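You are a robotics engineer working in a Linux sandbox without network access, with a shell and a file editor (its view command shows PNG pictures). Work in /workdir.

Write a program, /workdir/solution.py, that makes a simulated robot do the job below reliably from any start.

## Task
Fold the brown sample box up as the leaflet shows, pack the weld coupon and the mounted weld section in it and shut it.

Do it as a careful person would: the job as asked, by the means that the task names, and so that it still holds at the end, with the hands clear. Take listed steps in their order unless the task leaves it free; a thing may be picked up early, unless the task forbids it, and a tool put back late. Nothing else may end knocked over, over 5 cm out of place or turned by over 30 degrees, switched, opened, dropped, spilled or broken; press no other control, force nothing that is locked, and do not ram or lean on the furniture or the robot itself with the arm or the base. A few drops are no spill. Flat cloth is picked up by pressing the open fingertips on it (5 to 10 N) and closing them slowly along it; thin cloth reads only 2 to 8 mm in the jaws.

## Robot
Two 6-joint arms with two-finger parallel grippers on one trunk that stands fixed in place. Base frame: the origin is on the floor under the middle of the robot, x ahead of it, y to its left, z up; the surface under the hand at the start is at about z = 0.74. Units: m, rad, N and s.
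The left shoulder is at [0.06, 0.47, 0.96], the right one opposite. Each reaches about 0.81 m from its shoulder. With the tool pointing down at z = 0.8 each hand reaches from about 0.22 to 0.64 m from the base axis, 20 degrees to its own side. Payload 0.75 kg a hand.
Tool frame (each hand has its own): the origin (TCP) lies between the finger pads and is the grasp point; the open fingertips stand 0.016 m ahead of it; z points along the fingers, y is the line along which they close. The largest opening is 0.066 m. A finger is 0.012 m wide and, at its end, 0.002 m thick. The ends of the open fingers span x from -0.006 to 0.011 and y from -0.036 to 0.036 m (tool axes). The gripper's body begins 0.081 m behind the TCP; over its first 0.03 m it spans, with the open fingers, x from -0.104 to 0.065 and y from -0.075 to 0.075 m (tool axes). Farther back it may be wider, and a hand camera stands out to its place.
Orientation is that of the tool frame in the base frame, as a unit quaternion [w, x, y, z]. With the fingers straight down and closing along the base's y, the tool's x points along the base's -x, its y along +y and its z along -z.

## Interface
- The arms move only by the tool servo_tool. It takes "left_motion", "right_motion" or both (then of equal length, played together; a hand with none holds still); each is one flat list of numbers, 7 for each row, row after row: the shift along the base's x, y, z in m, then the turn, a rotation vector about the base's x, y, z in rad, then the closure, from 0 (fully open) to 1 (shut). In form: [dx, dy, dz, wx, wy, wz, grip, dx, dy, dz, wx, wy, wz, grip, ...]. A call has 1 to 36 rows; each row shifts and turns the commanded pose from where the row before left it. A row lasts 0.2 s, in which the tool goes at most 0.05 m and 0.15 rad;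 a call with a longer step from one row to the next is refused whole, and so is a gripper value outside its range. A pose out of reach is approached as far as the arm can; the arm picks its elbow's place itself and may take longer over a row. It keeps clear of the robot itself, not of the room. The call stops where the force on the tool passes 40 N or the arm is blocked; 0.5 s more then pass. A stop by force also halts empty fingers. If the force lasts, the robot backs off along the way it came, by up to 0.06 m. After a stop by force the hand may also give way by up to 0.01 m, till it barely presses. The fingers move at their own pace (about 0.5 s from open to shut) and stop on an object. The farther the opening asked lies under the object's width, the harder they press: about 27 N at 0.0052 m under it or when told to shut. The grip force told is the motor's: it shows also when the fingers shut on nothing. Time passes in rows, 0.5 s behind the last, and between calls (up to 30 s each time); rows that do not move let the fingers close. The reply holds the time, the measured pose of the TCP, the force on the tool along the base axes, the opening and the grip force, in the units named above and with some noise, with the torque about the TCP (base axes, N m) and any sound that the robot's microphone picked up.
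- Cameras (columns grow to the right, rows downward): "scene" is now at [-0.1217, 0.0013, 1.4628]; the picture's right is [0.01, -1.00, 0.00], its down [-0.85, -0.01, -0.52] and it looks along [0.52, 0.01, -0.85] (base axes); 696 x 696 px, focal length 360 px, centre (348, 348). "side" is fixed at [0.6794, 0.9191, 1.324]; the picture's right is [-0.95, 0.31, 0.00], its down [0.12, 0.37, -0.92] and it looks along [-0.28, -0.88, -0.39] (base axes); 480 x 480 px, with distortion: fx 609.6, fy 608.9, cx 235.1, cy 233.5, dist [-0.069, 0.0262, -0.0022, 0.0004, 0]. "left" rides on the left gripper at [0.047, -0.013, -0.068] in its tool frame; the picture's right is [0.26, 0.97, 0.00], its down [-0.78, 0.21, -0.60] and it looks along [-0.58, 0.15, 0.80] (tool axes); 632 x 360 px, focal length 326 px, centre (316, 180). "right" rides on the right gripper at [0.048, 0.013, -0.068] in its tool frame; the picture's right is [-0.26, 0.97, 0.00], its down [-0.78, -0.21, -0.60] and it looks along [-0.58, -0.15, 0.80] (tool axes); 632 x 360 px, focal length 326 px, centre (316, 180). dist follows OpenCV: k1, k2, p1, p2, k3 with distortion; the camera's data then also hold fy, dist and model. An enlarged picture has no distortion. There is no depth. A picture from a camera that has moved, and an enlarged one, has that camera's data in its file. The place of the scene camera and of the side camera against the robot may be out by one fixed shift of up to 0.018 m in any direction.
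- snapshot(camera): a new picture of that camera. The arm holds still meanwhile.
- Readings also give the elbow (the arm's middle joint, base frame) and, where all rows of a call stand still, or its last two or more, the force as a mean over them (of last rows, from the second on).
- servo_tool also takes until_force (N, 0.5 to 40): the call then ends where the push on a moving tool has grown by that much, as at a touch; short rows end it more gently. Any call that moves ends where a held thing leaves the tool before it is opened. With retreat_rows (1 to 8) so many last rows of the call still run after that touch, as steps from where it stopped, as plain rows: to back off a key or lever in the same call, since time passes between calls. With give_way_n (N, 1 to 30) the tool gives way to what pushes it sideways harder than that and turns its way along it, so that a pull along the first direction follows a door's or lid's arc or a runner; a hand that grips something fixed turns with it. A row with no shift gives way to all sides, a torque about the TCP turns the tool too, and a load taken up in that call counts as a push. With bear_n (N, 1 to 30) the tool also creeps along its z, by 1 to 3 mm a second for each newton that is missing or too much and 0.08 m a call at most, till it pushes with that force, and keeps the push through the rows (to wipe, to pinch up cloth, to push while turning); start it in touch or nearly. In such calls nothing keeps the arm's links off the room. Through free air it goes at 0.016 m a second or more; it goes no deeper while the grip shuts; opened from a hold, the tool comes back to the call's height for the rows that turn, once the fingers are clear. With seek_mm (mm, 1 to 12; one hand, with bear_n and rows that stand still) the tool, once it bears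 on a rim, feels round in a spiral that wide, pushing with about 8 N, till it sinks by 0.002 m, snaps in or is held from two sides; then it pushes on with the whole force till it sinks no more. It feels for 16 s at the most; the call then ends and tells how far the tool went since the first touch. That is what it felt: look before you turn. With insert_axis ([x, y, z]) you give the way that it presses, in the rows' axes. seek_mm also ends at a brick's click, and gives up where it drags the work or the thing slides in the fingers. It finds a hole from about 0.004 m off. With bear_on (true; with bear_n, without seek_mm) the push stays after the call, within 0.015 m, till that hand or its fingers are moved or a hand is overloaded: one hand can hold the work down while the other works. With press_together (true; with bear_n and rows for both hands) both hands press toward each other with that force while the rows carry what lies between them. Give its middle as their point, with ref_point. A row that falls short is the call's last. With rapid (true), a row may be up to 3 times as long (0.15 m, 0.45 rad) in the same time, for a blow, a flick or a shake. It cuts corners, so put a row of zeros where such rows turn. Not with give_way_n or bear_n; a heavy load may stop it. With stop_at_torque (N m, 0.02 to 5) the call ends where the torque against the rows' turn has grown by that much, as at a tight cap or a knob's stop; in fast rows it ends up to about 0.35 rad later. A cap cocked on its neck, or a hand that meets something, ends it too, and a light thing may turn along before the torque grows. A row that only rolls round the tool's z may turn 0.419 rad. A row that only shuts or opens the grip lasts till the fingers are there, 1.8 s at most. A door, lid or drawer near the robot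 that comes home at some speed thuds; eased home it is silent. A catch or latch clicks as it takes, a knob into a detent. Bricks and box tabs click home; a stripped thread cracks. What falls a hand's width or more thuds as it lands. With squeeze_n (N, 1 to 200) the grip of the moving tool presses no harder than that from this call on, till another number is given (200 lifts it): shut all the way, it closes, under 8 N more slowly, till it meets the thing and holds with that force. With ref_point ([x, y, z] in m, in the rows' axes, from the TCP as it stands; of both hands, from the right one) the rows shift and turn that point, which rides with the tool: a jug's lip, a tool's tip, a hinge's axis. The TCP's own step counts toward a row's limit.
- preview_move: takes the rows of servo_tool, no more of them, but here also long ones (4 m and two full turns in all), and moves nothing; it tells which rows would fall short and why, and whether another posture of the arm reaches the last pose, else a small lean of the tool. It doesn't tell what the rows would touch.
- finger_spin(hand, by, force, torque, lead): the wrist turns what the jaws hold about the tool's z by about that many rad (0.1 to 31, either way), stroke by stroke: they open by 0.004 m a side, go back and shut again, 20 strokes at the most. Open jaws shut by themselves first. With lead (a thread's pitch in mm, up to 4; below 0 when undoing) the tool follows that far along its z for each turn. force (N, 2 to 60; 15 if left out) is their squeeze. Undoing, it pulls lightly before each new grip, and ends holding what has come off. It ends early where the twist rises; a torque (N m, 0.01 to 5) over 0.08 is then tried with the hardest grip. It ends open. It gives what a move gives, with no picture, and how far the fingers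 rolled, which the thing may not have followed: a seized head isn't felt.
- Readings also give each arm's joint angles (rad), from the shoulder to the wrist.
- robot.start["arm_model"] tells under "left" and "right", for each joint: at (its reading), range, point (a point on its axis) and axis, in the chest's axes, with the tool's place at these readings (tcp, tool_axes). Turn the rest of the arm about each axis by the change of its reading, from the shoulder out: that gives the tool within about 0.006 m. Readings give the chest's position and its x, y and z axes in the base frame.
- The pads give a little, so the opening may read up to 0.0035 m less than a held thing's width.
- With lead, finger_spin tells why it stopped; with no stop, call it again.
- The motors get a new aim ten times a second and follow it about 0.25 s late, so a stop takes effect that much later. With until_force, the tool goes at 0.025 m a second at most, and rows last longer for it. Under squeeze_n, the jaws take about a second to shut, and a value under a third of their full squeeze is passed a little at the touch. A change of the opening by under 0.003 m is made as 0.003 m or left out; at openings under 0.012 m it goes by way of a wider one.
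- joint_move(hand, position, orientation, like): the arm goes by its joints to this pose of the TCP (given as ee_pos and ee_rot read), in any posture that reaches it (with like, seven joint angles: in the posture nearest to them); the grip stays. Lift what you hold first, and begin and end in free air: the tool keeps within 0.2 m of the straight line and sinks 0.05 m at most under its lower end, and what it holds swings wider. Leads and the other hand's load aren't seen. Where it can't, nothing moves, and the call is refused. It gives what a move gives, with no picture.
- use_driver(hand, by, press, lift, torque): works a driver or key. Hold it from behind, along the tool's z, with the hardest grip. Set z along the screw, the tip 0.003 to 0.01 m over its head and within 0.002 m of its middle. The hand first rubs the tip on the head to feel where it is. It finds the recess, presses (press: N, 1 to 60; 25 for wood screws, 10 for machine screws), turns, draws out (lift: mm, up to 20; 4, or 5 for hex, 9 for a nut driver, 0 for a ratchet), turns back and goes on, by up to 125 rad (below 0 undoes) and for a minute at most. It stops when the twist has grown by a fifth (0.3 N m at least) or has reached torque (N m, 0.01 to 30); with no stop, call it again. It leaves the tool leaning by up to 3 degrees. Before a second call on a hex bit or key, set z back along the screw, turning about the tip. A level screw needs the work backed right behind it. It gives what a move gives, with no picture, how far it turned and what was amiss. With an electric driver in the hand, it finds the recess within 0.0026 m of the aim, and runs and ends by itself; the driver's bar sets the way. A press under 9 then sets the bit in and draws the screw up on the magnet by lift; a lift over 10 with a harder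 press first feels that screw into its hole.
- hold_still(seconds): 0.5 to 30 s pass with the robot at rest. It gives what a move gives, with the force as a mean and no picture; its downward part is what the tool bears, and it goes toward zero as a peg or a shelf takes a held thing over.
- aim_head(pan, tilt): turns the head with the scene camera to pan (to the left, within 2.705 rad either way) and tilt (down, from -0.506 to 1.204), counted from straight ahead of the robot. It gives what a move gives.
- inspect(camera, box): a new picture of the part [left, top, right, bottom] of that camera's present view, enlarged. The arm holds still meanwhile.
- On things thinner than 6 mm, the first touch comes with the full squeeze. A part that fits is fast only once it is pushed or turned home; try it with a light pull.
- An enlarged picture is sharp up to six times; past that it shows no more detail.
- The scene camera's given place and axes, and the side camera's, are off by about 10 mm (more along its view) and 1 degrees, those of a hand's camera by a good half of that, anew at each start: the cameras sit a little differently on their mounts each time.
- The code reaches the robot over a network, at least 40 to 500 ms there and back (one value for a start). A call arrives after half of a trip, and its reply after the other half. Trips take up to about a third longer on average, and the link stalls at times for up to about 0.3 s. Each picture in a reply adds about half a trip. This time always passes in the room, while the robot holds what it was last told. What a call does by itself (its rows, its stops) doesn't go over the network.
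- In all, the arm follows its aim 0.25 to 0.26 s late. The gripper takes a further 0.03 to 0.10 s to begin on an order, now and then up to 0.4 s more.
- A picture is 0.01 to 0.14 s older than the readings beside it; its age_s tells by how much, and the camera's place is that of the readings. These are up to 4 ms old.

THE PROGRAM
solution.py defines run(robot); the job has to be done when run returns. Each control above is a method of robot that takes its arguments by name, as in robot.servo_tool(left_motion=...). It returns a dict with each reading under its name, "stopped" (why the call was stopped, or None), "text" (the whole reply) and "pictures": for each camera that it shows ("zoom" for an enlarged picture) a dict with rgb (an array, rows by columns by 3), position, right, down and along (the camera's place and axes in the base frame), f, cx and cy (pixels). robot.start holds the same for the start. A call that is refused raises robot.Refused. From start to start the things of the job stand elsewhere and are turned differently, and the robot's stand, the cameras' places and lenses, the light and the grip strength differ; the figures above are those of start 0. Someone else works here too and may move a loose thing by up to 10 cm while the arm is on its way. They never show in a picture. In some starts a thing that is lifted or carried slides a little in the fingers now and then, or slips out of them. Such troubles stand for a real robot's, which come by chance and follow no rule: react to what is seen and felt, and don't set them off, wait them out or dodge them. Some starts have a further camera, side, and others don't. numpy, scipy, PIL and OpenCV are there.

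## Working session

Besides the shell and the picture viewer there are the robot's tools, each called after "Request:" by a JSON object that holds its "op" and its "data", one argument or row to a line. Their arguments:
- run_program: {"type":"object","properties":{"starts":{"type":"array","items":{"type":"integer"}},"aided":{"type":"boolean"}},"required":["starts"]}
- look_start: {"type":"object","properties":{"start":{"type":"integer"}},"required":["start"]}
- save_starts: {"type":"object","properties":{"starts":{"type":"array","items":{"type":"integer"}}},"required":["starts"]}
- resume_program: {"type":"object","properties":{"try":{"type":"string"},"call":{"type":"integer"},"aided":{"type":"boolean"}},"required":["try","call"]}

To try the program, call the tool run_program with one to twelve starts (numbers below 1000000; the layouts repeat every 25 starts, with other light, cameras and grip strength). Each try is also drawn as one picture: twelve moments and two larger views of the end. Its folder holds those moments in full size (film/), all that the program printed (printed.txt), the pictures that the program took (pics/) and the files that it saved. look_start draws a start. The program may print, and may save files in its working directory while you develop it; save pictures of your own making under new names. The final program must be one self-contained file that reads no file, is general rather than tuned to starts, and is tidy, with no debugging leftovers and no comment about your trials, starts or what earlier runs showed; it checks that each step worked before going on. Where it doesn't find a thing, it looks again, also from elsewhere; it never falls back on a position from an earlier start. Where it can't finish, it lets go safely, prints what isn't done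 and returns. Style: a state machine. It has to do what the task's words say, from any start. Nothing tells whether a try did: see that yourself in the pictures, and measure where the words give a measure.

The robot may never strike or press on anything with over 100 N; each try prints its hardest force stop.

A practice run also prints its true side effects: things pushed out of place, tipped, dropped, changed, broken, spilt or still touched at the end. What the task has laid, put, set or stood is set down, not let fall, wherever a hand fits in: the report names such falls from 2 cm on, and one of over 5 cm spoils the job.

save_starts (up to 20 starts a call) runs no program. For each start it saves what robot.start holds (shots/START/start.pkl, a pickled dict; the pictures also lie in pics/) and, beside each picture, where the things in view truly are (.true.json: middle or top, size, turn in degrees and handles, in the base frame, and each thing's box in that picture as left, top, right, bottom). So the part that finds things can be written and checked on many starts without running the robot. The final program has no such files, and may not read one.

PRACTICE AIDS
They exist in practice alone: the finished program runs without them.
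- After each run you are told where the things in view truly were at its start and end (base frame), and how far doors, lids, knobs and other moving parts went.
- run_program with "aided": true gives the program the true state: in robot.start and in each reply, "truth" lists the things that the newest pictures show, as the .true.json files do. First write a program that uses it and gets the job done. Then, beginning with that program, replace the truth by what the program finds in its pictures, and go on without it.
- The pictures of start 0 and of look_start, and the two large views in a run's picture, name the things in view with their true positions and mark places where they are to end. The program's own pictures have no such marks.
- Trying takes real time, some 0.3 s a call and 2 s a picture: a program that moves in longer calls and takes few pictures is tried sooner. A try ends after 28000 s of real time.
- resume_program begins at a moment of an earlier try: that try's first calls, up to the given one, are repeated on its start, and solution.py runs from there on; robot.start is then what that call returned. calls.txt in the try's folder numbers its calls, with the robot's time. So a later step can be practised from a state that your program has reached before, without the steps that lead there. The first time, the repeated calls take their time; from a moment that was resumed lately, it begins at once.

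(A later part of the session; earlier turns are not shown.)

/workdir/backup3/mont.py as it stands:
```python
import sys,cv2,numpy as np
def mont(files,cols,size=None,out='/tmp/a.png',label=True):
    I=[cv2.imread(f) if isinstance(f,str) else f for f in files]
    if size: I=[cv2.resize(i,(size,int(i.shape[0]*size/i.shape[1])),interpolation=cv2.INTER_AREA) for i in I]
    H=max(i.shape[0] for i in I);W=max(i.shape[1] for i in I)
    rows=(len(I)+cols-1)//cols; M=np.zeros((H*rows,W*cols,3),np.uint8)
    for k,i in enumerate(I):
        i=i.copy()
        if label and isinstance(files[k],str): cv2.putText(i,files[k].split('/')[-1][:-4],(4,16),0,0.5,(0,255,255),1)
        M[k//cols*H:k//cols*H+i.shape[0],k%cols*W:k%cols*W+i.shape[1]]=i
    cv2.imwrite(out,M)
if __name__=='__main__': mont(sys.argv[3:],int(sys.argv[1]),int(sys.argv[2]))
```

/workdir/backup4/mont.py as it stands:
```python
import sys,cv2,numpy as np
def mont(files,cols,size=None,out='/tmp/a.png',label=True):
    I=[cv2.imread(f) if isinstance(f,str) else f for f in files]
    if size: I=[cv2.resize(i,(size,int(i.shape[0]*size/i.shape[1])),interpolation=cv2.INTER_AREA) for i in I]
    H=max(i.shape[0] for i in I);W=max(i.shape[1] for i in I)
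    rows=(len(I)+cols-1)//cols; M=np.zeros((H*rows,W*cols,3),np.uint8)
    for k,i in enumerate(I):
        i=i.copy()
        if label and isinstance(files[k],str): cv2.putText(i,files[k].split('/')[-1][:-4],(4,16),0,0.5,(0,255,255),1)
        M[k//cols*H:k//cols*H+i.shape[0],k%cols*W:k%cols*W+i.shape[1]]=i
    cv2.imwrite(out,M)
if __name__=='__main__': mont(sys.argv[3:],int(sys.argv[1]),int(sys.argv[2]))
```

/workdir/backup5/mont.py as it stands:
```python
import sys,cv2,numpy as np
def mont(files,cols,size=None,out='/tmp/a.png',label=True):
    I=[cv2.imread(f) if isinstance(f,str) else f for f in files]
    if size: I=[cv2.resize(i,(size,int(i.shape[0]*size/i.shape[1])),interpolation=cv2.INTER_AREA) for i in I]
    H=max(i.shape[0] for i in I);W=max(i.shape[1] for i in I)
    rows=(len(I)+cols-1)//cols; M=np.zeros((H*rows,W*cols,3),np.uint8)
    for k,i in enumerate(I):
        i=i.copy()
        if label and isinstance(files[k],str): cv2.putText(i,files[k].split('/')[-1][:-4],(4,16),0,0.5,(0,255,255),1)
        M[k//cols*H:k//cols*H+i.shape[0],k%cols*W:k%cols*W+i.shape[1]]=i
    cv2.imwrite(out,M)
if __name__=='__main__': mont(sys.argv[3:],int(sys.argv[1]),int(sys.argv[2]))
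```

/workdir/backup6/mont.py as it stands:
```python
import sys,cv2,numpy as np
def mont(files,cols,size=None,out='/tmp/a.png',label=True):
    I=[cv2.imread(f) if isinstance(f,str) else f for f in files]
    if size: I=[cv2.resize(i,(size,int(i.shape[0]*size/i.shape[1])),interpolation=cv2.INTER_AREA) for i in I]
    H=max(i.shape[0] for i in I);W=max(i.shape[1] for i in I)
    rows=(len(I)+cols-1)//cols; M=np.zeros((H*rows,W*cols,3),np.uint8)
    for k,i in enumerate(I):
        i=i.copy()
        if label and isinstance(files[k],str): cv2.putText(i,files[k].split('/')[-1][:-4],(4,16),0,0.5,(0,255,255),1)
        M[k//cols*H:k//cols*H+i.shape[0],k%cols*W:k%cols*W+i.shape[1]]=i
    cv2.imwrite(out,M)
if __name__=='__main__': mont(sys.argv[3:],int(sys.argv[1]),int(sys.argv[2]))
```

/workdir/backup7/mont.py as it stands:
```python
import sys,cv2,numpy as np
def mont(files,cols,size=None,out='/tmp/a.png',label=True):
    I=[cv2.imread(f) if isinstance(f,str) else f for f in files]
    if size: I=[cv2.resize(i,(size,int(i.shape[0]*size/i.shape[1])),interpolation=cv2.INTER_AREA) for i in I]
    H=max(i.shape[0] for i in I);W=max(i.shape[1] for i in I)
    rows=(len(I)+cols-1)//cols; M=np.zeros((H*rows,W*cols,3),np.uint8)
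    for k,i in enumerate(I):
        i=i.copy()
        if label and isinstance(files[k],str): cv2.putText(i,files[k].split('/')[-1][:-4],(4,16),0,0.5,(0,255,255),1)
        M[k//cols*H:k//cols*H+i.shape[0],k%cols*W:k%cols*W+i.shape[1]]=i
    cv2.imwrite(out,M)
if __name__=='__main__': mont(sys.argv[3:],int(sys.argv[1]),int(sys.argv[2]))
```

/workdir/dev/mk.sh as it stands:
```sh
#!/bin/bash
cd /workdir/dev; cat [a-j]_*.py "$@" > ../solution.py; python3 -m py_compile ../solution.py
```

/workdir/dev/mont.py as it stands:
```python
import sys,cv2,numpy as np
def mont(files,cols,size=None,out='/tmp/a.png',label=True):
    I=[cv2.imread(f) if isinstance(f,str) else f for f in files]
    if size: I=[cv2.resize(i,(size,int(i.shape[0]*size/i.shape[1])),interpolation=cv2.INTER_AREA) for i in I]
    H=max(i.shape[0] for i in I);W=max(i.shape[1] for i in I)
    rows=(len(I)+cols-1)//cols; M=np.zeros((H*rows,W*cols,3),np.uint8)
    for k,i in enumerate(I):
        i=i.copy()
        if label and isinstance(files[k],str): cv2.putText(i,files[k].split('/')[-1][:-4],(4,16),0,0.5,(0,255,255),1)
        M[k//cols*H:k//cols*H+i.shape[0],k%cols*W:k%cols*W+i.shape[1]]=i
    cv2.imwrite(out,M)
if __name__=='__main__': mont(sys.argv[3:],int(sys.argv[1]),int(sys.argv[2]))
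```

View /tmp/a.png

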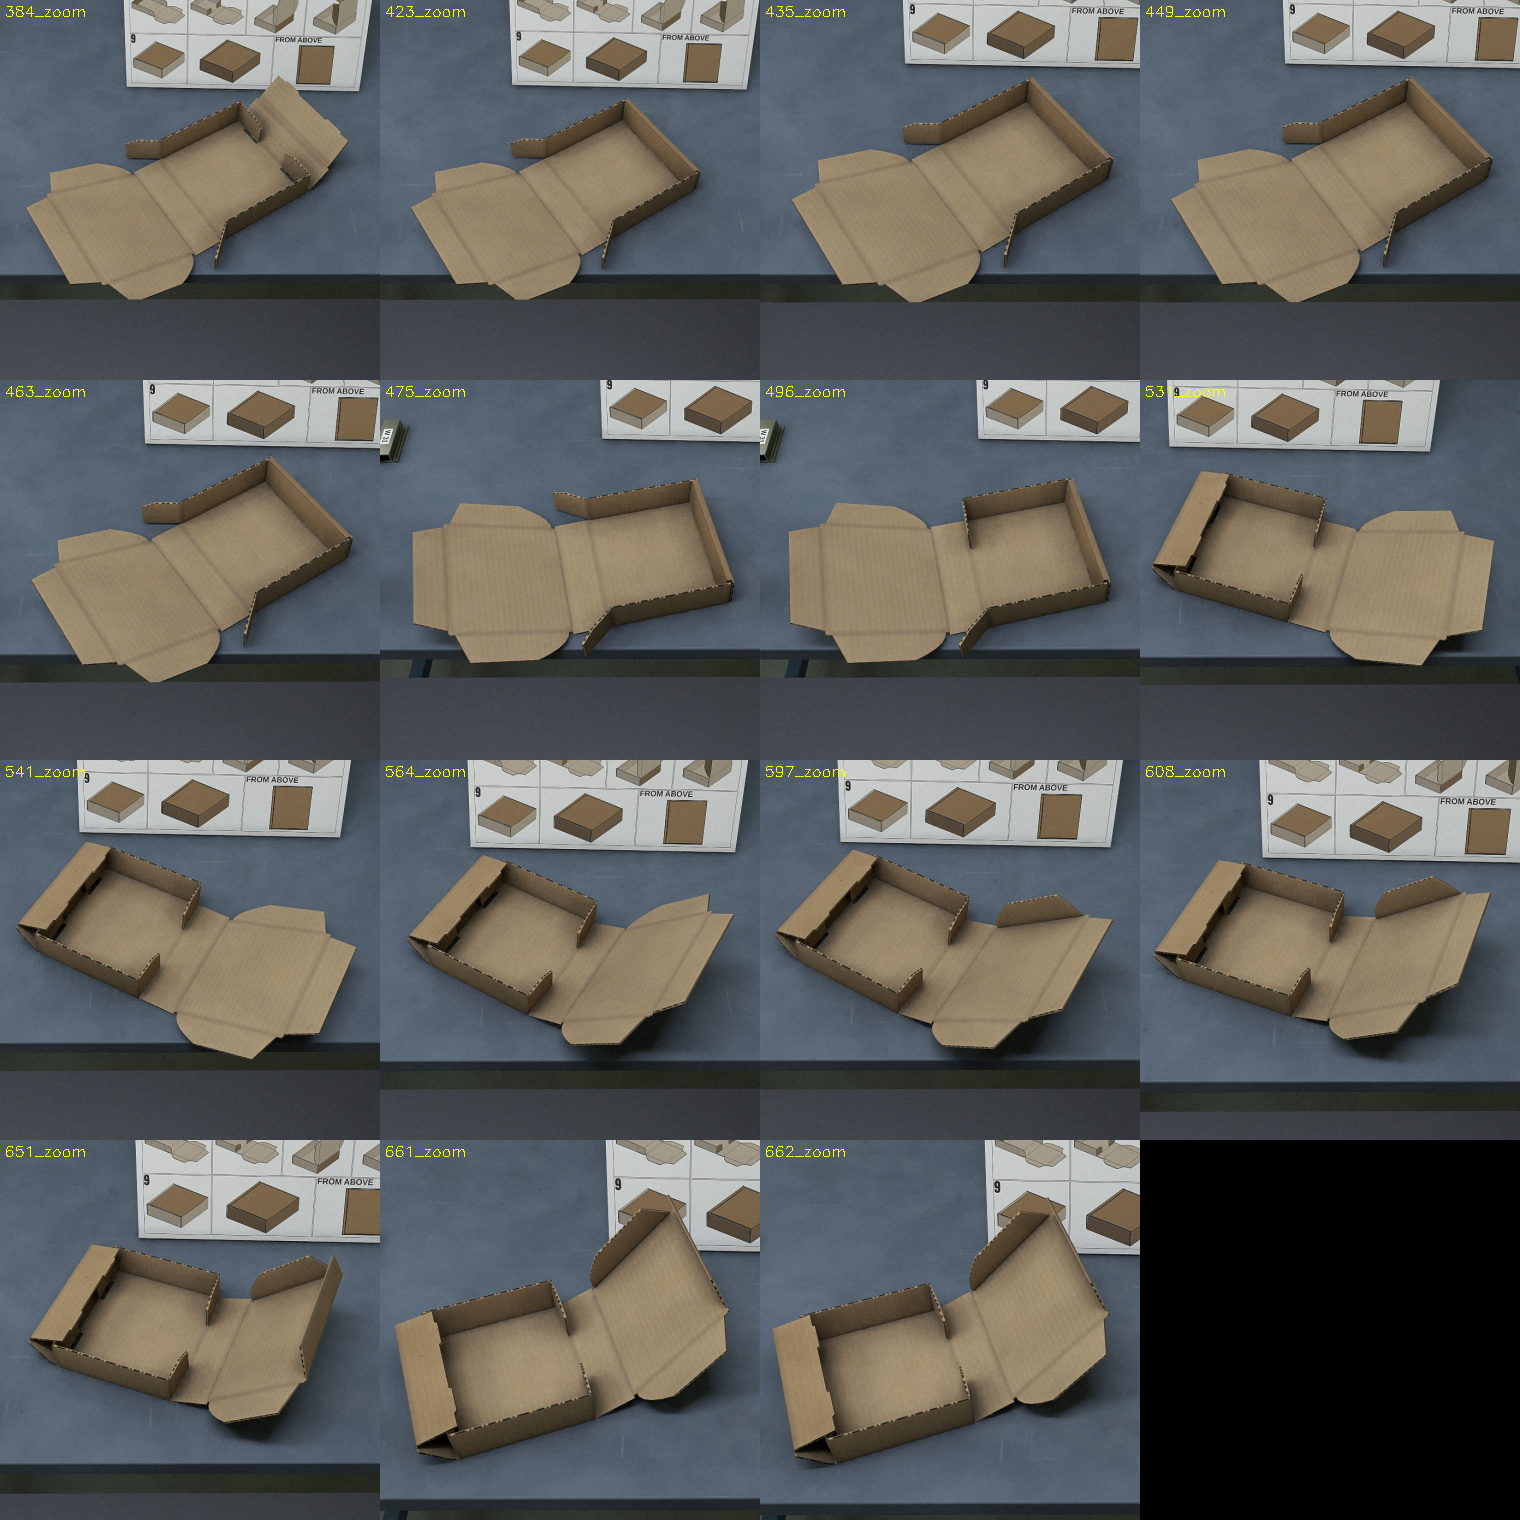

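```bash
cd /workdir/runs; for d in 06[0-6]_*; do [ -f $d/out.txt ] || continue; echo "$d roll=$(grep -c 'RollFront' $d/out.txt) seat=$(grep -c 'do .*SeatTabs' $d/out.txt) clicks: $(grep -i click $d/out.txt | awk '{printf "%s ",$1}') rollat $(grep 'do .*RollFront' $d/out.txt | awk '{printf "%s ",$2}') seatat $(grep 'do .*SeatTabs' $d/out.txt | awk '{printf "%s ",$2}')"; done
```

```text
060_start100 roll=0 seat=0 clicks:  rollat  seatat 
060_start102 roll=0 seat=0 clicks:  rollat  seatat 
060_start109 roll=0 seat=0 clicks:  rollat  seatat 
060_start111 roll=0 seat=0 clicks:  rollat  seatat 
060_start117 roll=0 seat=0 clicks:  rollat  seatat 
060_start118 roll=0 seat=0 clicks:  rollat  seatat 
060_start119 roll=0 seat=0 clicks:  rollat  seatat 
060_start122 roll=0 seat=0 clicks:  rollat  seatat 
061_start100 roll=1 seat=0 clicks: 472  rollat 440  seatat 
061_start101 roll=1 seat=0 clicks: 385  rollat 354  seatat 
061_start102 roll=1 seat=0 clicks: 370  rollat 340  seatat 
061_start103 roll=1 seat=0 clicks: 378  rollat 349  seatat 
061_start106 roll=1 seat=0 clicks: 342  rollat 317  seatat 
061_start109 roll=1 seat=0 clicks: 457  rollat 428  seatat 
061_start111 roll=1 seat=0 clicks: 389  rollat 363  seatat 
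061_start117 roll=1 seat=0 clicks: 526  rollat 501  seatat 
061_start118 roll=1 seat=0 clicks: 418  rollat 394  seatat 
061_start139 roll=1 seat=0 clicks: 439  rollat 415  seatat 
061_start142 roll=1 seat=0 clicks: 456  rollat 427  seatat 
061_start145 roll=1 seat=1 clicks: 485  rollat 439  seatat 479 
062_start109 roll=1 seat=0 clicks: 459  rollat 427  seatat 
062_start126 roll=1 seat=0 clicks: 427  rollat 400  seatat 
062_start127 roll=1 seat=0 clicks: 382  rollat 356  seatat 
062_start128 roll=1 seat=0 clicks: 404  rollat 376  seatat 
062_start129 roll=1 seat=0 clicks: 379  rollat 350  seatat 
062_start130 roll=1 seat=0 clicks: 412  rollat 385  seatat 
062_start131 roll=1 seat=0 clicks: 377  rollat 350  seatat 
062_start132 roll=1 seat=0 clicks: 394  rollat 368  seatat 
062_start133 roll=1 seat=0 clicks: 427  rollat 400  seatat 
062_start135 roll=1 seat=0 clicks: 365  rollat 334  seatat 
062_start136 roll=1 seat=0 clicks: 388  rollat 363  seatat 
062_start140 roll=1 seat=0 clicks: 326  rollat 298  seatat 
063_start133 roll=0 seat=0 clicks:  rollat  seatat 
064_start133 roll=0 seat=0 clicks:  rollat  seatat 
065_start137 roll=1 seat=0 clicks: 370  rollat 341  seatat 
065_start138 roll=1 seat=0 clicks: 379  rollat 350  seatat 
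065_start141 roll=1 seat=0 clicks: 425  rollat 400  seatat 
065_start143 roll=1 seat=0 clicks: 327  rollat 302  seatat 
066_start150 roll=1 seat=0 clicks: 509  rollat 484  seatat 
066_start151 roll=1 seat=0 clicks: 400  rollat 374  seatat 
066_start152 roll=1 seat=0 clicks: 345  rollat 318  seatat 
066_start155 roll=1 seat=0 clicks: 356  rollat 329  seatat 
066_start159 roll=1 seat=0 clicks: 484  rollat 453  seatat 
066_start160 roll=1 seat=0 clicks: 349  rollat 321  seatat 
066_start164 roll=1 seat=0 clicks: 433  rollat 406  seatat 
066_start165 roll=1 seat=0 clicks: 340  rollat 312  seatat 
066_start167 roll=1 seat=0 clicks: 390  rollat 361  seatat 
066_start169 roll=1 seat=0 clicks: 404  rollat 376  seatat 
066_start170 roll=1 seat=0 clicks: 479  rollat 451  seatat 
066_start172 roll=1 seat=0 clicks: 437  rollat 405  seatat 
```

```bash
cd /workdir/runs/067_start211/pics; python3 /workdir/dev/mont.py 3 520 449_zoom.png 463_zoom.png 496_zoom.png 509_zoom.png 512_zoom.png 531_zoom.png
```

```text
(no output)
```

View /tmp/a.png

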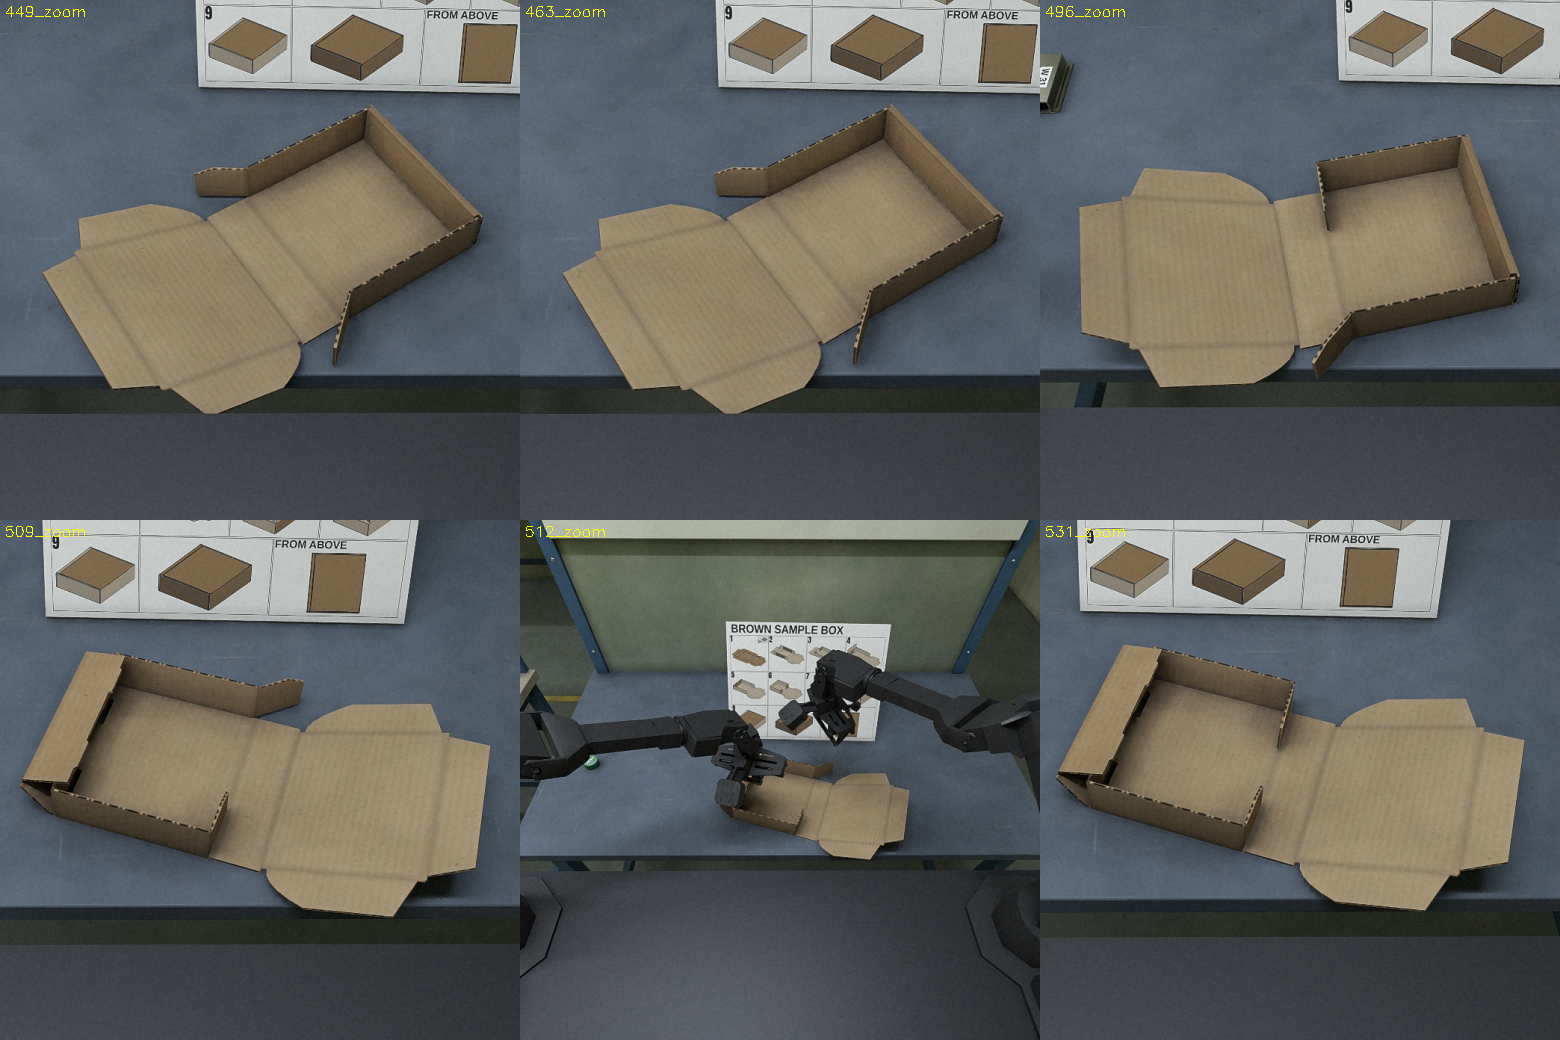

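```bash
cd /workdir/dev; ./mk.sh dbg.py x_cmp.py; python3 -c "import runpy,os; os.chdir('/tmp'); runpy.run_path('/workdir/solution.py')" && echo ok
```

```text
ok
```

Request:
{"op": "run_program", "data": {
  "starts": [200,211],
  "aided": true
}}

```text
start 200: the program ran to its end; ended at 1858 s after 854 calls; force stops 0; side effects: none; picture: runs/068_start200/film.png
truly, at the start (base frame, m): brown sample box middle [0.432, -0.221, 0.741], turned 137.0 degrees; weld coupon middle [0.432, 0.088, 0.749], turned -180.0 degrees; brown sample box inside top [0.43, -0.223, 0.743], turned 137.0 degrees; mounted weld section middle [0.384, 0.005, 0.749], turned 178.0 degrees; sample box leaflet middle [0.556, -0.446, 0.873], turned -137.0 degrees; brown sample box back wall middle [0.359, -0.299, 0.741], turned to -0.0 degrees (shut 90.0, open 0.0); brown sample box left back ear middle [0.444, -0.377, 0.741], turned to 0.0 degrees (shut 90.0, open 0.0); brown sample box right front ear middle [0.421, -0.064, 0.741], turned to -0.0 degrees (shut 90.0, open 0.0); brown sample box left lid wing middle [0.365, -0.446, 0.741], turned to 0.0 degrees (shut 90.0, open 0.0); brown sample box lid middle [0.29, -0.372, 0.741], turned to 0.0 degrees (shut 90.0, open 0.0); brown sample box left side middle [0.516, -0.301, 0.741], turned to 0.0 degrees (shut 90.0, open 0.0); brown sample box right side middle [0.347, -0.142, 0.741], turned to 0.0 degrees (shut 90.0, open 0.0); brown sample box right back ear middle [0.275, -0.219, 0.741], turned to 0.0 degrees (shut 90.0, open 0.0); brown sample box right lid wing middle [0.211, -0.302, 0.741], turned to 0.0 degrees (shut 90.0, open 0.0); brown sample box lid flap middle [0.225, -0.442, 0.741], turned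 to 0.0 degrees (shut 90.0, open 0.0); brown sample box wall top middle [0.523, -0.124, 0.741], turned to -0.0 degrees (shut 90.0, open 0.0)
truly, at the end (base frame, m): brown sample box middle [0.463, 0.028, 0.741], turned 156.0 degrees; weld coupon middle [0.476, -0.014, 0.752], turned 157.0 degrees; brown sample box inside top [0.462, 0.027, 0.743], turned 156.0 degrees; mounted weld section middle [0.413, 0.017, 0.752], turned -25.0 degrees; sample box leaflet middle [0.556, -0.446, 0.873], turned -137.0 degrees; brown sample box right front ear middle [0.437, 0.125, 0.766], turned to 89.6 degrees (shut 90.0, open 0.0)
truly, parts that move: brown sample box back wall turns from 90 (shut) to 0 (open) degrees: -0 at the start, -2.5 to 90.5 on the way, 87.5 at the end; brown sample box left back ear turns from 90 (shut) to 0 (open) degrees: 0 at the start, -35.2 to 146.6 on the way, 89.4 at the end; brown sample box right front ear turns from 90 (shut) to 0 (open) degrees: -0 at the start, -56.8 to 154.2 on the way, 89.6 at the end; brown sample box left lid wing turns from 90 (shut) to 0 (open) degrees: 0 at the start, 0 to 167.3 on the way, 96.4 at the end; brown sample box lid turns from 90 (shut) to 0 (open) degrees: 0 at the start, 0 to 94.1 on the way, 94.1 at the end; brown sample box left side turns from 90 (shut) to 0 (open) degrees: 0 at the start, 0 to 148.5 on the way, 89.7 at the end; brown sample box right side turns from 90 (shut) to 0 (open) degrees: 0 at the start, 0 to 154.3 on the way, 90 at the end; brown sample box right back ear turns from 90 (shut) to 0 (open) degrees: 0 at the start, -56.8 to 147.1 on the way, 89.4 at the end

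start 211: the program ran to its end; ended at 1520 s after 745 calls; force stops 0; side effects: none; picture: runs/068_start211/film.png
truly, at the start (base frame, m): brown sample box middle [0.435, 0.037, 0.741], turned 165.0 degrees; weld coupon middle [0.573, 0.251, 0.749], turned -176.0 degrees; brown sample box inside top [0.434, 0.035, 0.743], turned 165.0 degrees; mounted weld section middle [0.345, 0.286, 0.749], turned -17.0 degrees; brown sample box inner wall middle [0.476, 0.191, 0.741], turned to 0.0 degrees (shut 90.0, open 0.0); brown sample box right front ear middle [0.351, 0.17, 0.741], turned to -0.0 degrees (shut 90.0, open 0.0); brown sample box wall top middle [0.469, 0.165, 0.741], turned to -0.0 degrees (shut 90.0, open 0.0); brown sample box right back ear middle [0.296, -0.035, 0.741], turned to 0.0 degrees (shut 90.0, open 0.0); brown sample box right lid wing middle [0.279, -0.139, 0.741], turned to 0.0 degrees (shut 90.0, open 0.0); brown sample box front wall middle [0.462, 0.139, 0.741], turned to -0.0 degrees (shut 90.0, open 0.0); brown sample box back wall middle [0.408, -0.065, 0.741], turned to -0.0 degrees (shut 90.0, open 0.0); brown sample box right side middle [0.323, 0.066, 0.741], turned to 0.0 degrees (shut 90.0, open 0.0); brown sample box lid middle [0.382, -0.163, 0.741], turned to 0.0 degrees (shut 90.0, open 0.0); brown sample box left front ear middle [0.574, 0.111, 0.741], turned to -0.0 degrees (shut 90.0, open 0.0); brown sample box lid flap middle [0.357, -0.255, 0.741], turned to 0.0 degrees (shut 90.0, open 0.0); brown sample box left back ear middle [0.519, -0.095, 0.741], turned to 0.0 degrees (shut 90.0, open 0.0)
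truly, at the end (base frame, m): brown sample box middle [0.389, 0.162, 0.741], turned -169.0 degrees; weld coupon middle [0.415, 0.152, 0.752], turned 42.0 degrees; brown sample box inside top [0.389, 0.16, 0.743], turned -169.0 degrees; mounted weld section middle [0.345, 0.173, 0.752], turned 176.0 degrees; brown sample box wall top middle [0.374, 0.239, 0.789], turned to 94.8 degrees (shut 90.0, open 0.0); brown sample box right front ear middle [0.313, 0.227, 0.766], turned to 89.6 degrees (shut 90.0, open 0.0); brown sample box front wall middle [0.373, 0.242, 0.766], turned to 89.4 degrees (shut 90.0, open 0.0); brown sample box inner wall middle [0.374, 0.235, 0.765], turned to 84.4 degrees (shut 90.0, open 0.0); brown sample box lid flap middle [0.375, 0.231, 0.763], turned to 84.8 degrees (shut 90.0, open 0.0); brown sample box left front ear middle [0.435, 0.251, 0.766], turned to 89.6 degrees (shut 90.0, open 0.0); brown sample box lid middle [0.39, 0.155, 0.786], turned to 94.9 degrees (shut 90.0, open 0.0); brown sample box right side middle [0.299, 0.144, 0.766], turned to 90.0 degrees (shut 90.0, open 0.0); brown sample box right lid wing middle [0.306, 0.141, 0.768], turned to 94.4 degrees (shut 90.0, open 0.0); brown sample box left lid wing middle [0.473, 0.174, 0.768], turned to 96.5 degrees (shut 90.0, open 0.0); brown sample box left side middle [0.479, 0.18, 0.766], turned to 89.8 degrees (shut 90.0, open 0.0); brown sample box right back ear middle [0.341, 0.072, 0.765], turned to 89.4 degrees (shut 90.0, open 0.0)
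truly, parts that move: brown sample box inner wall turns from 90 (shut) to 0 (open) degrees: 0 at the start, 0 to 109.1 on the way, 84.4 at the end; brown sample box right front ear turns from 90 (shut) to 0 (open) degrees: -0 at the start, -73.8 to 153.9 on the way, 89.6 at the end; brown sample box wall top turns from 90 (shut) to 0 (open) degrees: -0 at the start, -0.1 to 98.6 on the way, 94.8 at the end; brown sample box right back ear turns from 90 (shut) to 0 (open) degrees: 0 at the start, -73.7 to 145.8 on the way, 89.4 at the end; brown sample box right lid wing turns from 90 (shut) to 0 (open) degrees: 0 at the start, 0 to 168.5 on the way, 94.4 at the end; brown sample box front wall turns from 90 (shut) to 0 (open) degrees: -0 at the start, -0 to 90.6 on the way, 89.4 at the end; brown sample box back wall turns from 90 (shut) to 0 (open) degrees: -0 at the start, -2.5 to 90.5 on the way, 87.6 at the end; brown sample box right side turns from 90 (shut) to 0 (open) degrees: 0 at the start, 0 to 159.3 on the way, 90 at the end
```

```bash
cd /workdir/runs; grep -E "^  |^[a-z]" 068_start200/out.txt | cut -c1-190 | tail -75
```

```text
  do 213 t=439 cpu=62 Drag move the box 1.3 (403,-65,173) ->(498,-120,135) l dir135 tilt20 q[-65 39 95 9 27 -63] | r dir0 tilt0 q[38 59 51 0 70 -135] |
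  look 229 (469,-132,143)   | err(0,-0,-0.1) 
  do 229 t=479 cpu=67 Drag move the box 0.6 (469,-132,143) ->(498,-120,135) l dir135 tilt20 q[-51 53 66 -14 45 42] | r dir0 tilt0 q[27 50 69 0 61 -116] |
  look 244 (499,-123,136)   | err(0,0,-0.2) 
  do 244 t=510 cpu=73 FoldOver right side 1.0 (499,-123,136)  l dir-165 tilt50 q[-65 47 88 89 27 -14] | r dir0 tilt30 q[18 30 109 31 60 102] |
  look 283 (500,-127,136)  lid=20 Rs=86 Rfe=-28 Rbe=-27 | err(-0,0,-0.2) 
  do 283 t=588 cpu=85 Transfer weld coupon 3.7 (500,-127,136)  l dir-136 tilt40 q[-41 49 82 59 30 91] |
  wrist 287 weld coupon [1 1 0] err 2
  look 304 (500,-127,136)   | err(-0,0,-0.1) 
  item 305 weld coupon (657,146,0)  err 6mm 0d tilt 0
  do 305 t=640 cpu=93 Carry move the box 2.3 (500,-127,136) ->(540,-67,96) r dir-85 tilt30 q[46 32 107 13 11 -11] |
  look 316 (540,-68,96)   | err(-1,0,-0.1) 
  do 316 t=667 cpu=97 Carry move the box 1.2 (540,-68,96) ->(540,23,66) l dir-85 tilt30 q[-55 61 48 31 62 -73] |
  look 328 (541,22,66)   | err(-1,0,0.2) 
  do 328 t=693 cpu=102 FoldOver left side 1.0 (541,22,66)  r dir0 tilt50 q[28 44 96 95 29 -33] | l dir-120 tilt15 q[-50 30 104 -2 30 -116] |
  look 367 (545,23,67)  Ls=86 Lfe=-16 Lbe=-16 | err(-2,0,0.2) 
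  do 367 t=767 cpu=112 Carry move the box 0.9 (545,23,67) ->(425,-127,7) r dir-101 tilt15 q[52 62 41 -16 76 -102] |
  look 378 (424,-127,7)   | err(-1,-1,0.0) 
  do 378 t=797 cpu=117 FoldEar right front ear 0.4 (424,-127,7)  r dir0 tilt0 q[27 50 64 0 65 -98] | l dir-60 tilt30 q[-57 55 66 4 29 86] |
  look 400 (423,-126,6)  Rfe=91 | err(-1,-2,0.3) 
  do 400 t=854 cpu=124 Carry move the box 0.0 (423,-126,6) ->(443,-96,26) r dir180 tilt3 q[46 29 105 3 49 -52] |
  look 410 (442,-98,26)   | err(-1,-1,0.1) 
  do 410 t=879 cpu=129 FoldEar left front ear 0.8 (442,-98,26)  r dir-79 tilt10 q[38 28 108 -14 45 128] | l dir-90 tilt30 q[-48 53 70 -16 29 -92] |
  look 428 (440,-97,25)  Lfe=94 | err(-1,-1,0.2) Lfe:94/90
  do 428 t=923 cpu=136 Carry move the box 0.0 (440,-97,25) ->(400,-37,5) r dir180 tilt3 q[43 34 96 1 53 -73] |
  look 438 (399,-40,5)   | err(-1,-2,0.2) 
  do 438 t=949 cpu=142 FoldOver front wall 0.5 (399,-40,5)  r dir90 tilt50 q[14 37 112 74 52 -50] | l dir-120 tilt15 q[-37 32 100 -20 47 -88] |
  look 476 (400,-37,5)  fw=47 | err(-1,-1,0.0) 
  do 476 t=1015 cpu=148 RollFront inner wall 0.3 (400,-37,5)  r dir0 tilt0 q[33 28 101 0 52 28] | l dir-90 tilt30 q[-47 45 86 -38 30 -21] |
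  look 510 (403,-35,6)  fw=90 wt=90 iw=90 Rfe=90 Ls=90 Lfe=90 | err(-2,-1,0.2) 
  do 510 t=1080 cpu=155 Carry move the box 0.0 (403,-35,6) ->(403,-5,16) l dir0 tilt0 q[-63 49 65 0 65 21] |
  look 521 (405,-5,17)   | err(-1,-1,0.0) 
  do 521 t=1106 cpu=159 FoldEar right back ear 0.8 (405,-5,17)  l dir62 tilt10 q[-43 53 58 9 74 55] | r dir30 tilt15 q[56 41 89 -4 35 -139] |
  look 541 (406,-5,17)  Rbe=84 | err(-1,-1,0.1) 
  do 541 t=1161 cpu=172 Carry move the box 0.3 (406,-5,17) ->(426,-35,167) r dir-90 tilt15 q[64 51 63 -11 77 140] |
  look 551 (425,-37,166)   | err(1,0,-0.1) 
  do 551 t=1198 cpu=176 FoldEar left back ear 0.6 (425,-37,166)  r dir107 tilt10 q[38 52 60 -9 73 -53] | l dir150 tilt15 q[-57 49 73 5 44 134] |
  look 572 (425,-38,165)  Lbe=88 | err(1,0,-0.3) 
  do 572 t=1251 cpu=191 Carry move the box 0.0 (425,-38,165) ->(445,52,155) l dir180 tilt0 q[-57 47 70 0 63 -133] |
  look 583 (445,52,156)  Lbe=85 | err(1,1,-0.1) 
  do 583 t=1284 cpu=196 CreaseBack back wall 2.6 (445,52,156)  l dir90 tilt40 q[-33 39 99 -55 51 121] | r dir-60 tilt30 q[40 44 88 42 38 -24] |
  look 605 (446,48,154)  bw=22 | err(1,2,-0.0) 
  do 605 t=1335 cpu=202 FoldOver flap 0.7 (446,48,154)  r dir-75 tilt50 q[14 27 141 105 46 -65] | l dir150 tilt30 q[-66 45 68 8 38 -102] |
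  look 637 (442,48,155)  fl=62 | err(1,1,-0.1) 
  do 637 t=1398 cpu=212 Carry move the box 0.0 (442,48,155) ->(462,138,145) l dir180 tilt0 q[-56 43 78 0 59 -121] |
  look 648 (462,138,145)   | err(0,3,-0.0) 
  do 648 t=1427 cpu=217 FoldOver left wing 1.1 (462,138,145)  r dir-15 tilt50 q[25 53 77 50 76 131] | l dir60 tilt15 q[-51 48 66 -15 71 -101] |
  look 687 (460,139,145)  Lw=99 | err(0,3,-0.1) 
  do 687 t=1506 cpu=229 Carry move the box 3.3 (460,139,145) ->(560,-101,85) l dir-90 tilt30 q[-59 40 91 30 66 -130] |
  look 698 (562,-99,86)   | err(-1,1,-0.3) 
  do 698 t=1541 cpu=233 FoldOver right wing 1.0 (562,-99,86)  l dir180 tilt50 q[-43 38 110 -97 37 47] | r dir90 tilt15 q[41 46 69 11 75 131] |
  look 736 (556,-95,87)  Rw=92 | err(-1,1,-0.1) Rbe:80/85
  do 736 t=1612 cpu=240 Carry move the box 0.0 (556,-95,87) ->(476,25,87) r dir180 tilt0 q[32 49 66 0 65 35] |
  look 747 (476,23,87)   | err(-2,2,-0.2) 
  do 747 t=1639 cpu=244 Transfer mounted weld section 0.1 (476,23,87)  l dir0 tilt0 q[-23 49 72 0 60 -53] |
  wrist 751 mounted weld section MOVED err 62
  look 755 (476,23,87)   | err(-2,2,-0.2) 
  item 756 mounted weld section (599,257,0)  err 4mm 0d tilt 0
  do 756 t=1656 cpu=247 Transfer mounted weld section 1.4 (476,23,87)  l dir0 tilt0 q[-22 61 47 0 72 128] |
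  wrist 760 mounted weld section [1 3 0] err 2
  look 777 (476,22,87)   | err(-2,1,-0.3) 
  item 778 mounted weld section (448,66,0) in err 2mm -0d tilt 0
  do 778 t=1695 cpu=252 Transfer weld coupon 2.9 (476,22,87)  l dir-102 tilt30 q[-31 64 46 12 42 -23] |
  wrist 782 weld coupon [3 1 0] err 3
  look 798 (476,22,87)   | err(-1,1,-0.1) 
  item 800 weld coupon (441,-4,90) in err 2mm 2d tilt 0
  item 800 mounted weld section (447,66,0) in err 2mm -0d tilt 0
  do 800 t=1733 cpu=259 Carry move the box 0.0 (476,22,87) ->(456,22,157) l dir0 tilt0 q[-43 46 72 0 62 -39] |
  look 811 (457,23,156)  bw=18 lid=26 Rw=89 | err(1,1,-0.0) 
  item 813 weld coupon (469,-20,158) in err 1mm 1d tilt 0
  item 813 mounted weld section (407,11,0) in err 2mm 0d tilt 0
  do 813 t=1760 cpu=263 Shut shut 0.0 (457,23,156)  r dir-75 tilt30 q[22 9 136 56 31 0] | l dir90 tilt56 q[-25 59 63 -61 72 -123] |
  look 851 (459,29,157)  bw=87 lid=98 fl=86 | err(1,1,0.3) 
  look 854 (458,29,157)   | err(1,1,0.2) lid:99/94
done: the box is folded, packed and shut
```

```bash
cd /workdir/runs; grep -E "^  do|^[a-z]|lick" 068_start211/out.txt | cut -c1-170 | tail -32
```

```text
  do 68 t=120 cpu=17 RaiseLid lid 0.2 (440,40,165)  r dir-90 tilt12 q[32 25 121 19 27 30] | l dir120 tilt30 q[-52 54 67 -21 32 -109] |
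  do 96 t=175 cpu=23 RaiseLid lid 0.2 (439,41,166)  r dir-90 tilt12 q[32 25 120 19 27 30] | l dir120 tilt30 q[-52 54 68 -21 32 -109] |
  do 126 t=226 cpu=35 Transfer mounted weld section 0.3 (438,43,166)  l dir0 tilt0 q[-32 24 122 0 34 -32] |
  do 145 t=266 cpu=45 Transfer weld coupon 0.3 (438,43,166)  l dir0 tilt0 q[-23 57 55 0 68 -25] |
  do 167 t=309 cpu=54 Drag move the box 0.3 (438,43,166) ->(378,103,206) l dir0 tilt0 q[-31 56 57 0 67 -62] | r dir-135 tilt20 q[52 42 88 -14 32 30] |
  do 182 t=344 cpu=59 FoldOver left side 1.1 (381,99,206)  l dir30 tilt50 q[-16 57 66 -48 80 -123] | r dir-150 tilt15 q[43 44 76 5 45 -107] |
  do 225 t=423 cpu=71 Carry move the box 0.0 (379,97,206) ->(399,157,296) l dir180 tilt7 q[-41 38 88 8 52 17] |
  do 236 t=454 cpu=76 FoldOver right side 1.0 (398,155,296)  r dir165 tilt50 q[39 56 70 65 48 -25] | l dir-30 tilt15 q[-18 52 61 -16 64 -66] |
  do 272 t=520 cpu=86 Carry move the box 0.0 (401,157,296) ->(381,7,346) l dir180 tilt5 q[-45 25 113 2 46 108] |
  do 283 t=552 cpu=91 FoldEar right front ear 0.4 (380,4,346)  r dir0 tilt5 q[42 45 73 -5 59 -73] | l dir-60 tilt15 q[-51 37 99 -11 31 -117] |
  do 302 t=596 cpu=99 Carry move the box 0.0 (380,4,346) ->(420,34,326) l dir180 tilt3 q[-65 50 65 -2 68 41] |
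  do 313 t=621 cpu=104 FoldEar left front ear 1.1 (420,34,326)  r dir-133 tilt10 q[64 51 62 8 73 48] | l dir-60 tilt15 q[-39 58 55 -14 59 -58] |
  do 332 t=667 cpu=111 FoldOver front wall 0.6 (420,32,327)  r dir120 tilt50 q[36 32 125 109 39 -42] | l dir-90 tilt15 q[-24 52 62 -16 70 -75] |
  do 371 t=732 cpu=117 RollFront inner wall 0.2 (422,32,327)  r dir0 tilt0 q[53 26 103 0 50 -94] | l dir-90 tilt30 q[-34 56 63 -34 64 14] |
398 perform r[2 -79 8] e[2 -1 2] F[-1 -19 6] w10 iw=99.9 wt=80.5 fw=90.6 bw=2.0 box=(419,27,-32.0,2) heard: click, click
  do 405 t=796 cpu=126 Carry move the box 0.0 (424,31,328) ->(424,31,8) l dir0 tilt0 q[-54 39 85 0 56 68] |
  do 415 t=821 cpu=130 FoldEar right back ear 1.1 (422,32,8)  l dir49 tilt10 q[-38 55 55 11 71 81] | r dir30 tilt15 q[58 49 74 -7 44 -126] |
  do 437 t=874 cpu=142 Carry move the box 0.5 (423,30,9) ->(423,-30,159) l dir-90 tilt15 q[-40 60 44 -11 64 44] |
  do 448 t=910 cpu=146 Carry move the box 0.0 (423,-26,159) ->(403,-60,169) l dir180 tilt0 q[-56 45 74 0 61 55] |
  do 460 t=933 cpu=150 FoldEar left back ear 1.0 (402,-61,169)  r dir133 tilt10 q[37 47 72 -11 63 -80] | l dir150 tilt15 q[-61 51 68 7 46 126] |
  do 482 t=987 cpu=164 Carry move the box 0.0 (406,-62,167) ->(426,58,167) l dir180 tilt0 q[-61 50 63 0 66 42] |
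  do 492 t=1018 cpu=169 CreaseBack back wall 2.5 (424,57,167)  l dir90 tilt40 q[-38 33 110 -68 39 122] | r dir-60 tilt30 q[39 47 83 40 46 147] |
  do 512 t=1065 cpu=175 FoldOver left wing 1.9 (420,50,165)  r dir-30 tilt50 q[14 58 64 41 89 116] | l dir150 tilt30 q[-68 51 58 16 44 -28] |
  do 553 t=1138 cpu=186 Carry move the box 0.0 (420,46,165) ->(460,76,155) l dir180 tilt0 q[-59 43 77 0 60 -134] |
  do 565 t=1166 cpu=190 FoldOver flap 0.7 (457,78,155)  r dir-75 tilt50 q[18 29 135 104 44 -60] | l dir150 tilt30 q[-64 43 74 8 34 -101] |
  do 599 t=1225 cpu=203 Carry move the box 0.0 (454,77,156) ->(414,257,206) l dir180 tilt0 q[-54 41 83 0 57 60] |
  do 610 t=1255 cpu=207 FoldOver right wing 1.1 (413,254,206)  r dir180 tilt50 q[62 43 99 -100 27 37] | l dir90 tilt15 q[-34 44 74 -10 50 -55] |
  do 647 t=1323 cpu=212 Transfer weld coupon 0.0 (417,247,206)  l dir0 tilt0 q[-2 59 50 0 70 -2] |
  do 667 t=1362 cpu=217 Transfer mounted weld section 0.4 (417,247,206)  l dir0 tilt0 q[1 41 87 0 52 1] |
  do 689 t=1404 cpu=223 Carry move the box 0.0 (417,247,206) ->(397,157,196) l dir180 tilt0 q[-20 34 95 0 51 45] |
  do 703 t=1428 cpu=228 Shut shut 0.0 (398,156,195)  r dir-120 tilt38 q[28 32 100 55 33 -22] | l dir90 tilt56 q[-17 29 134 -111 48 -79] |
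done: the box is folded, packed and shut
```

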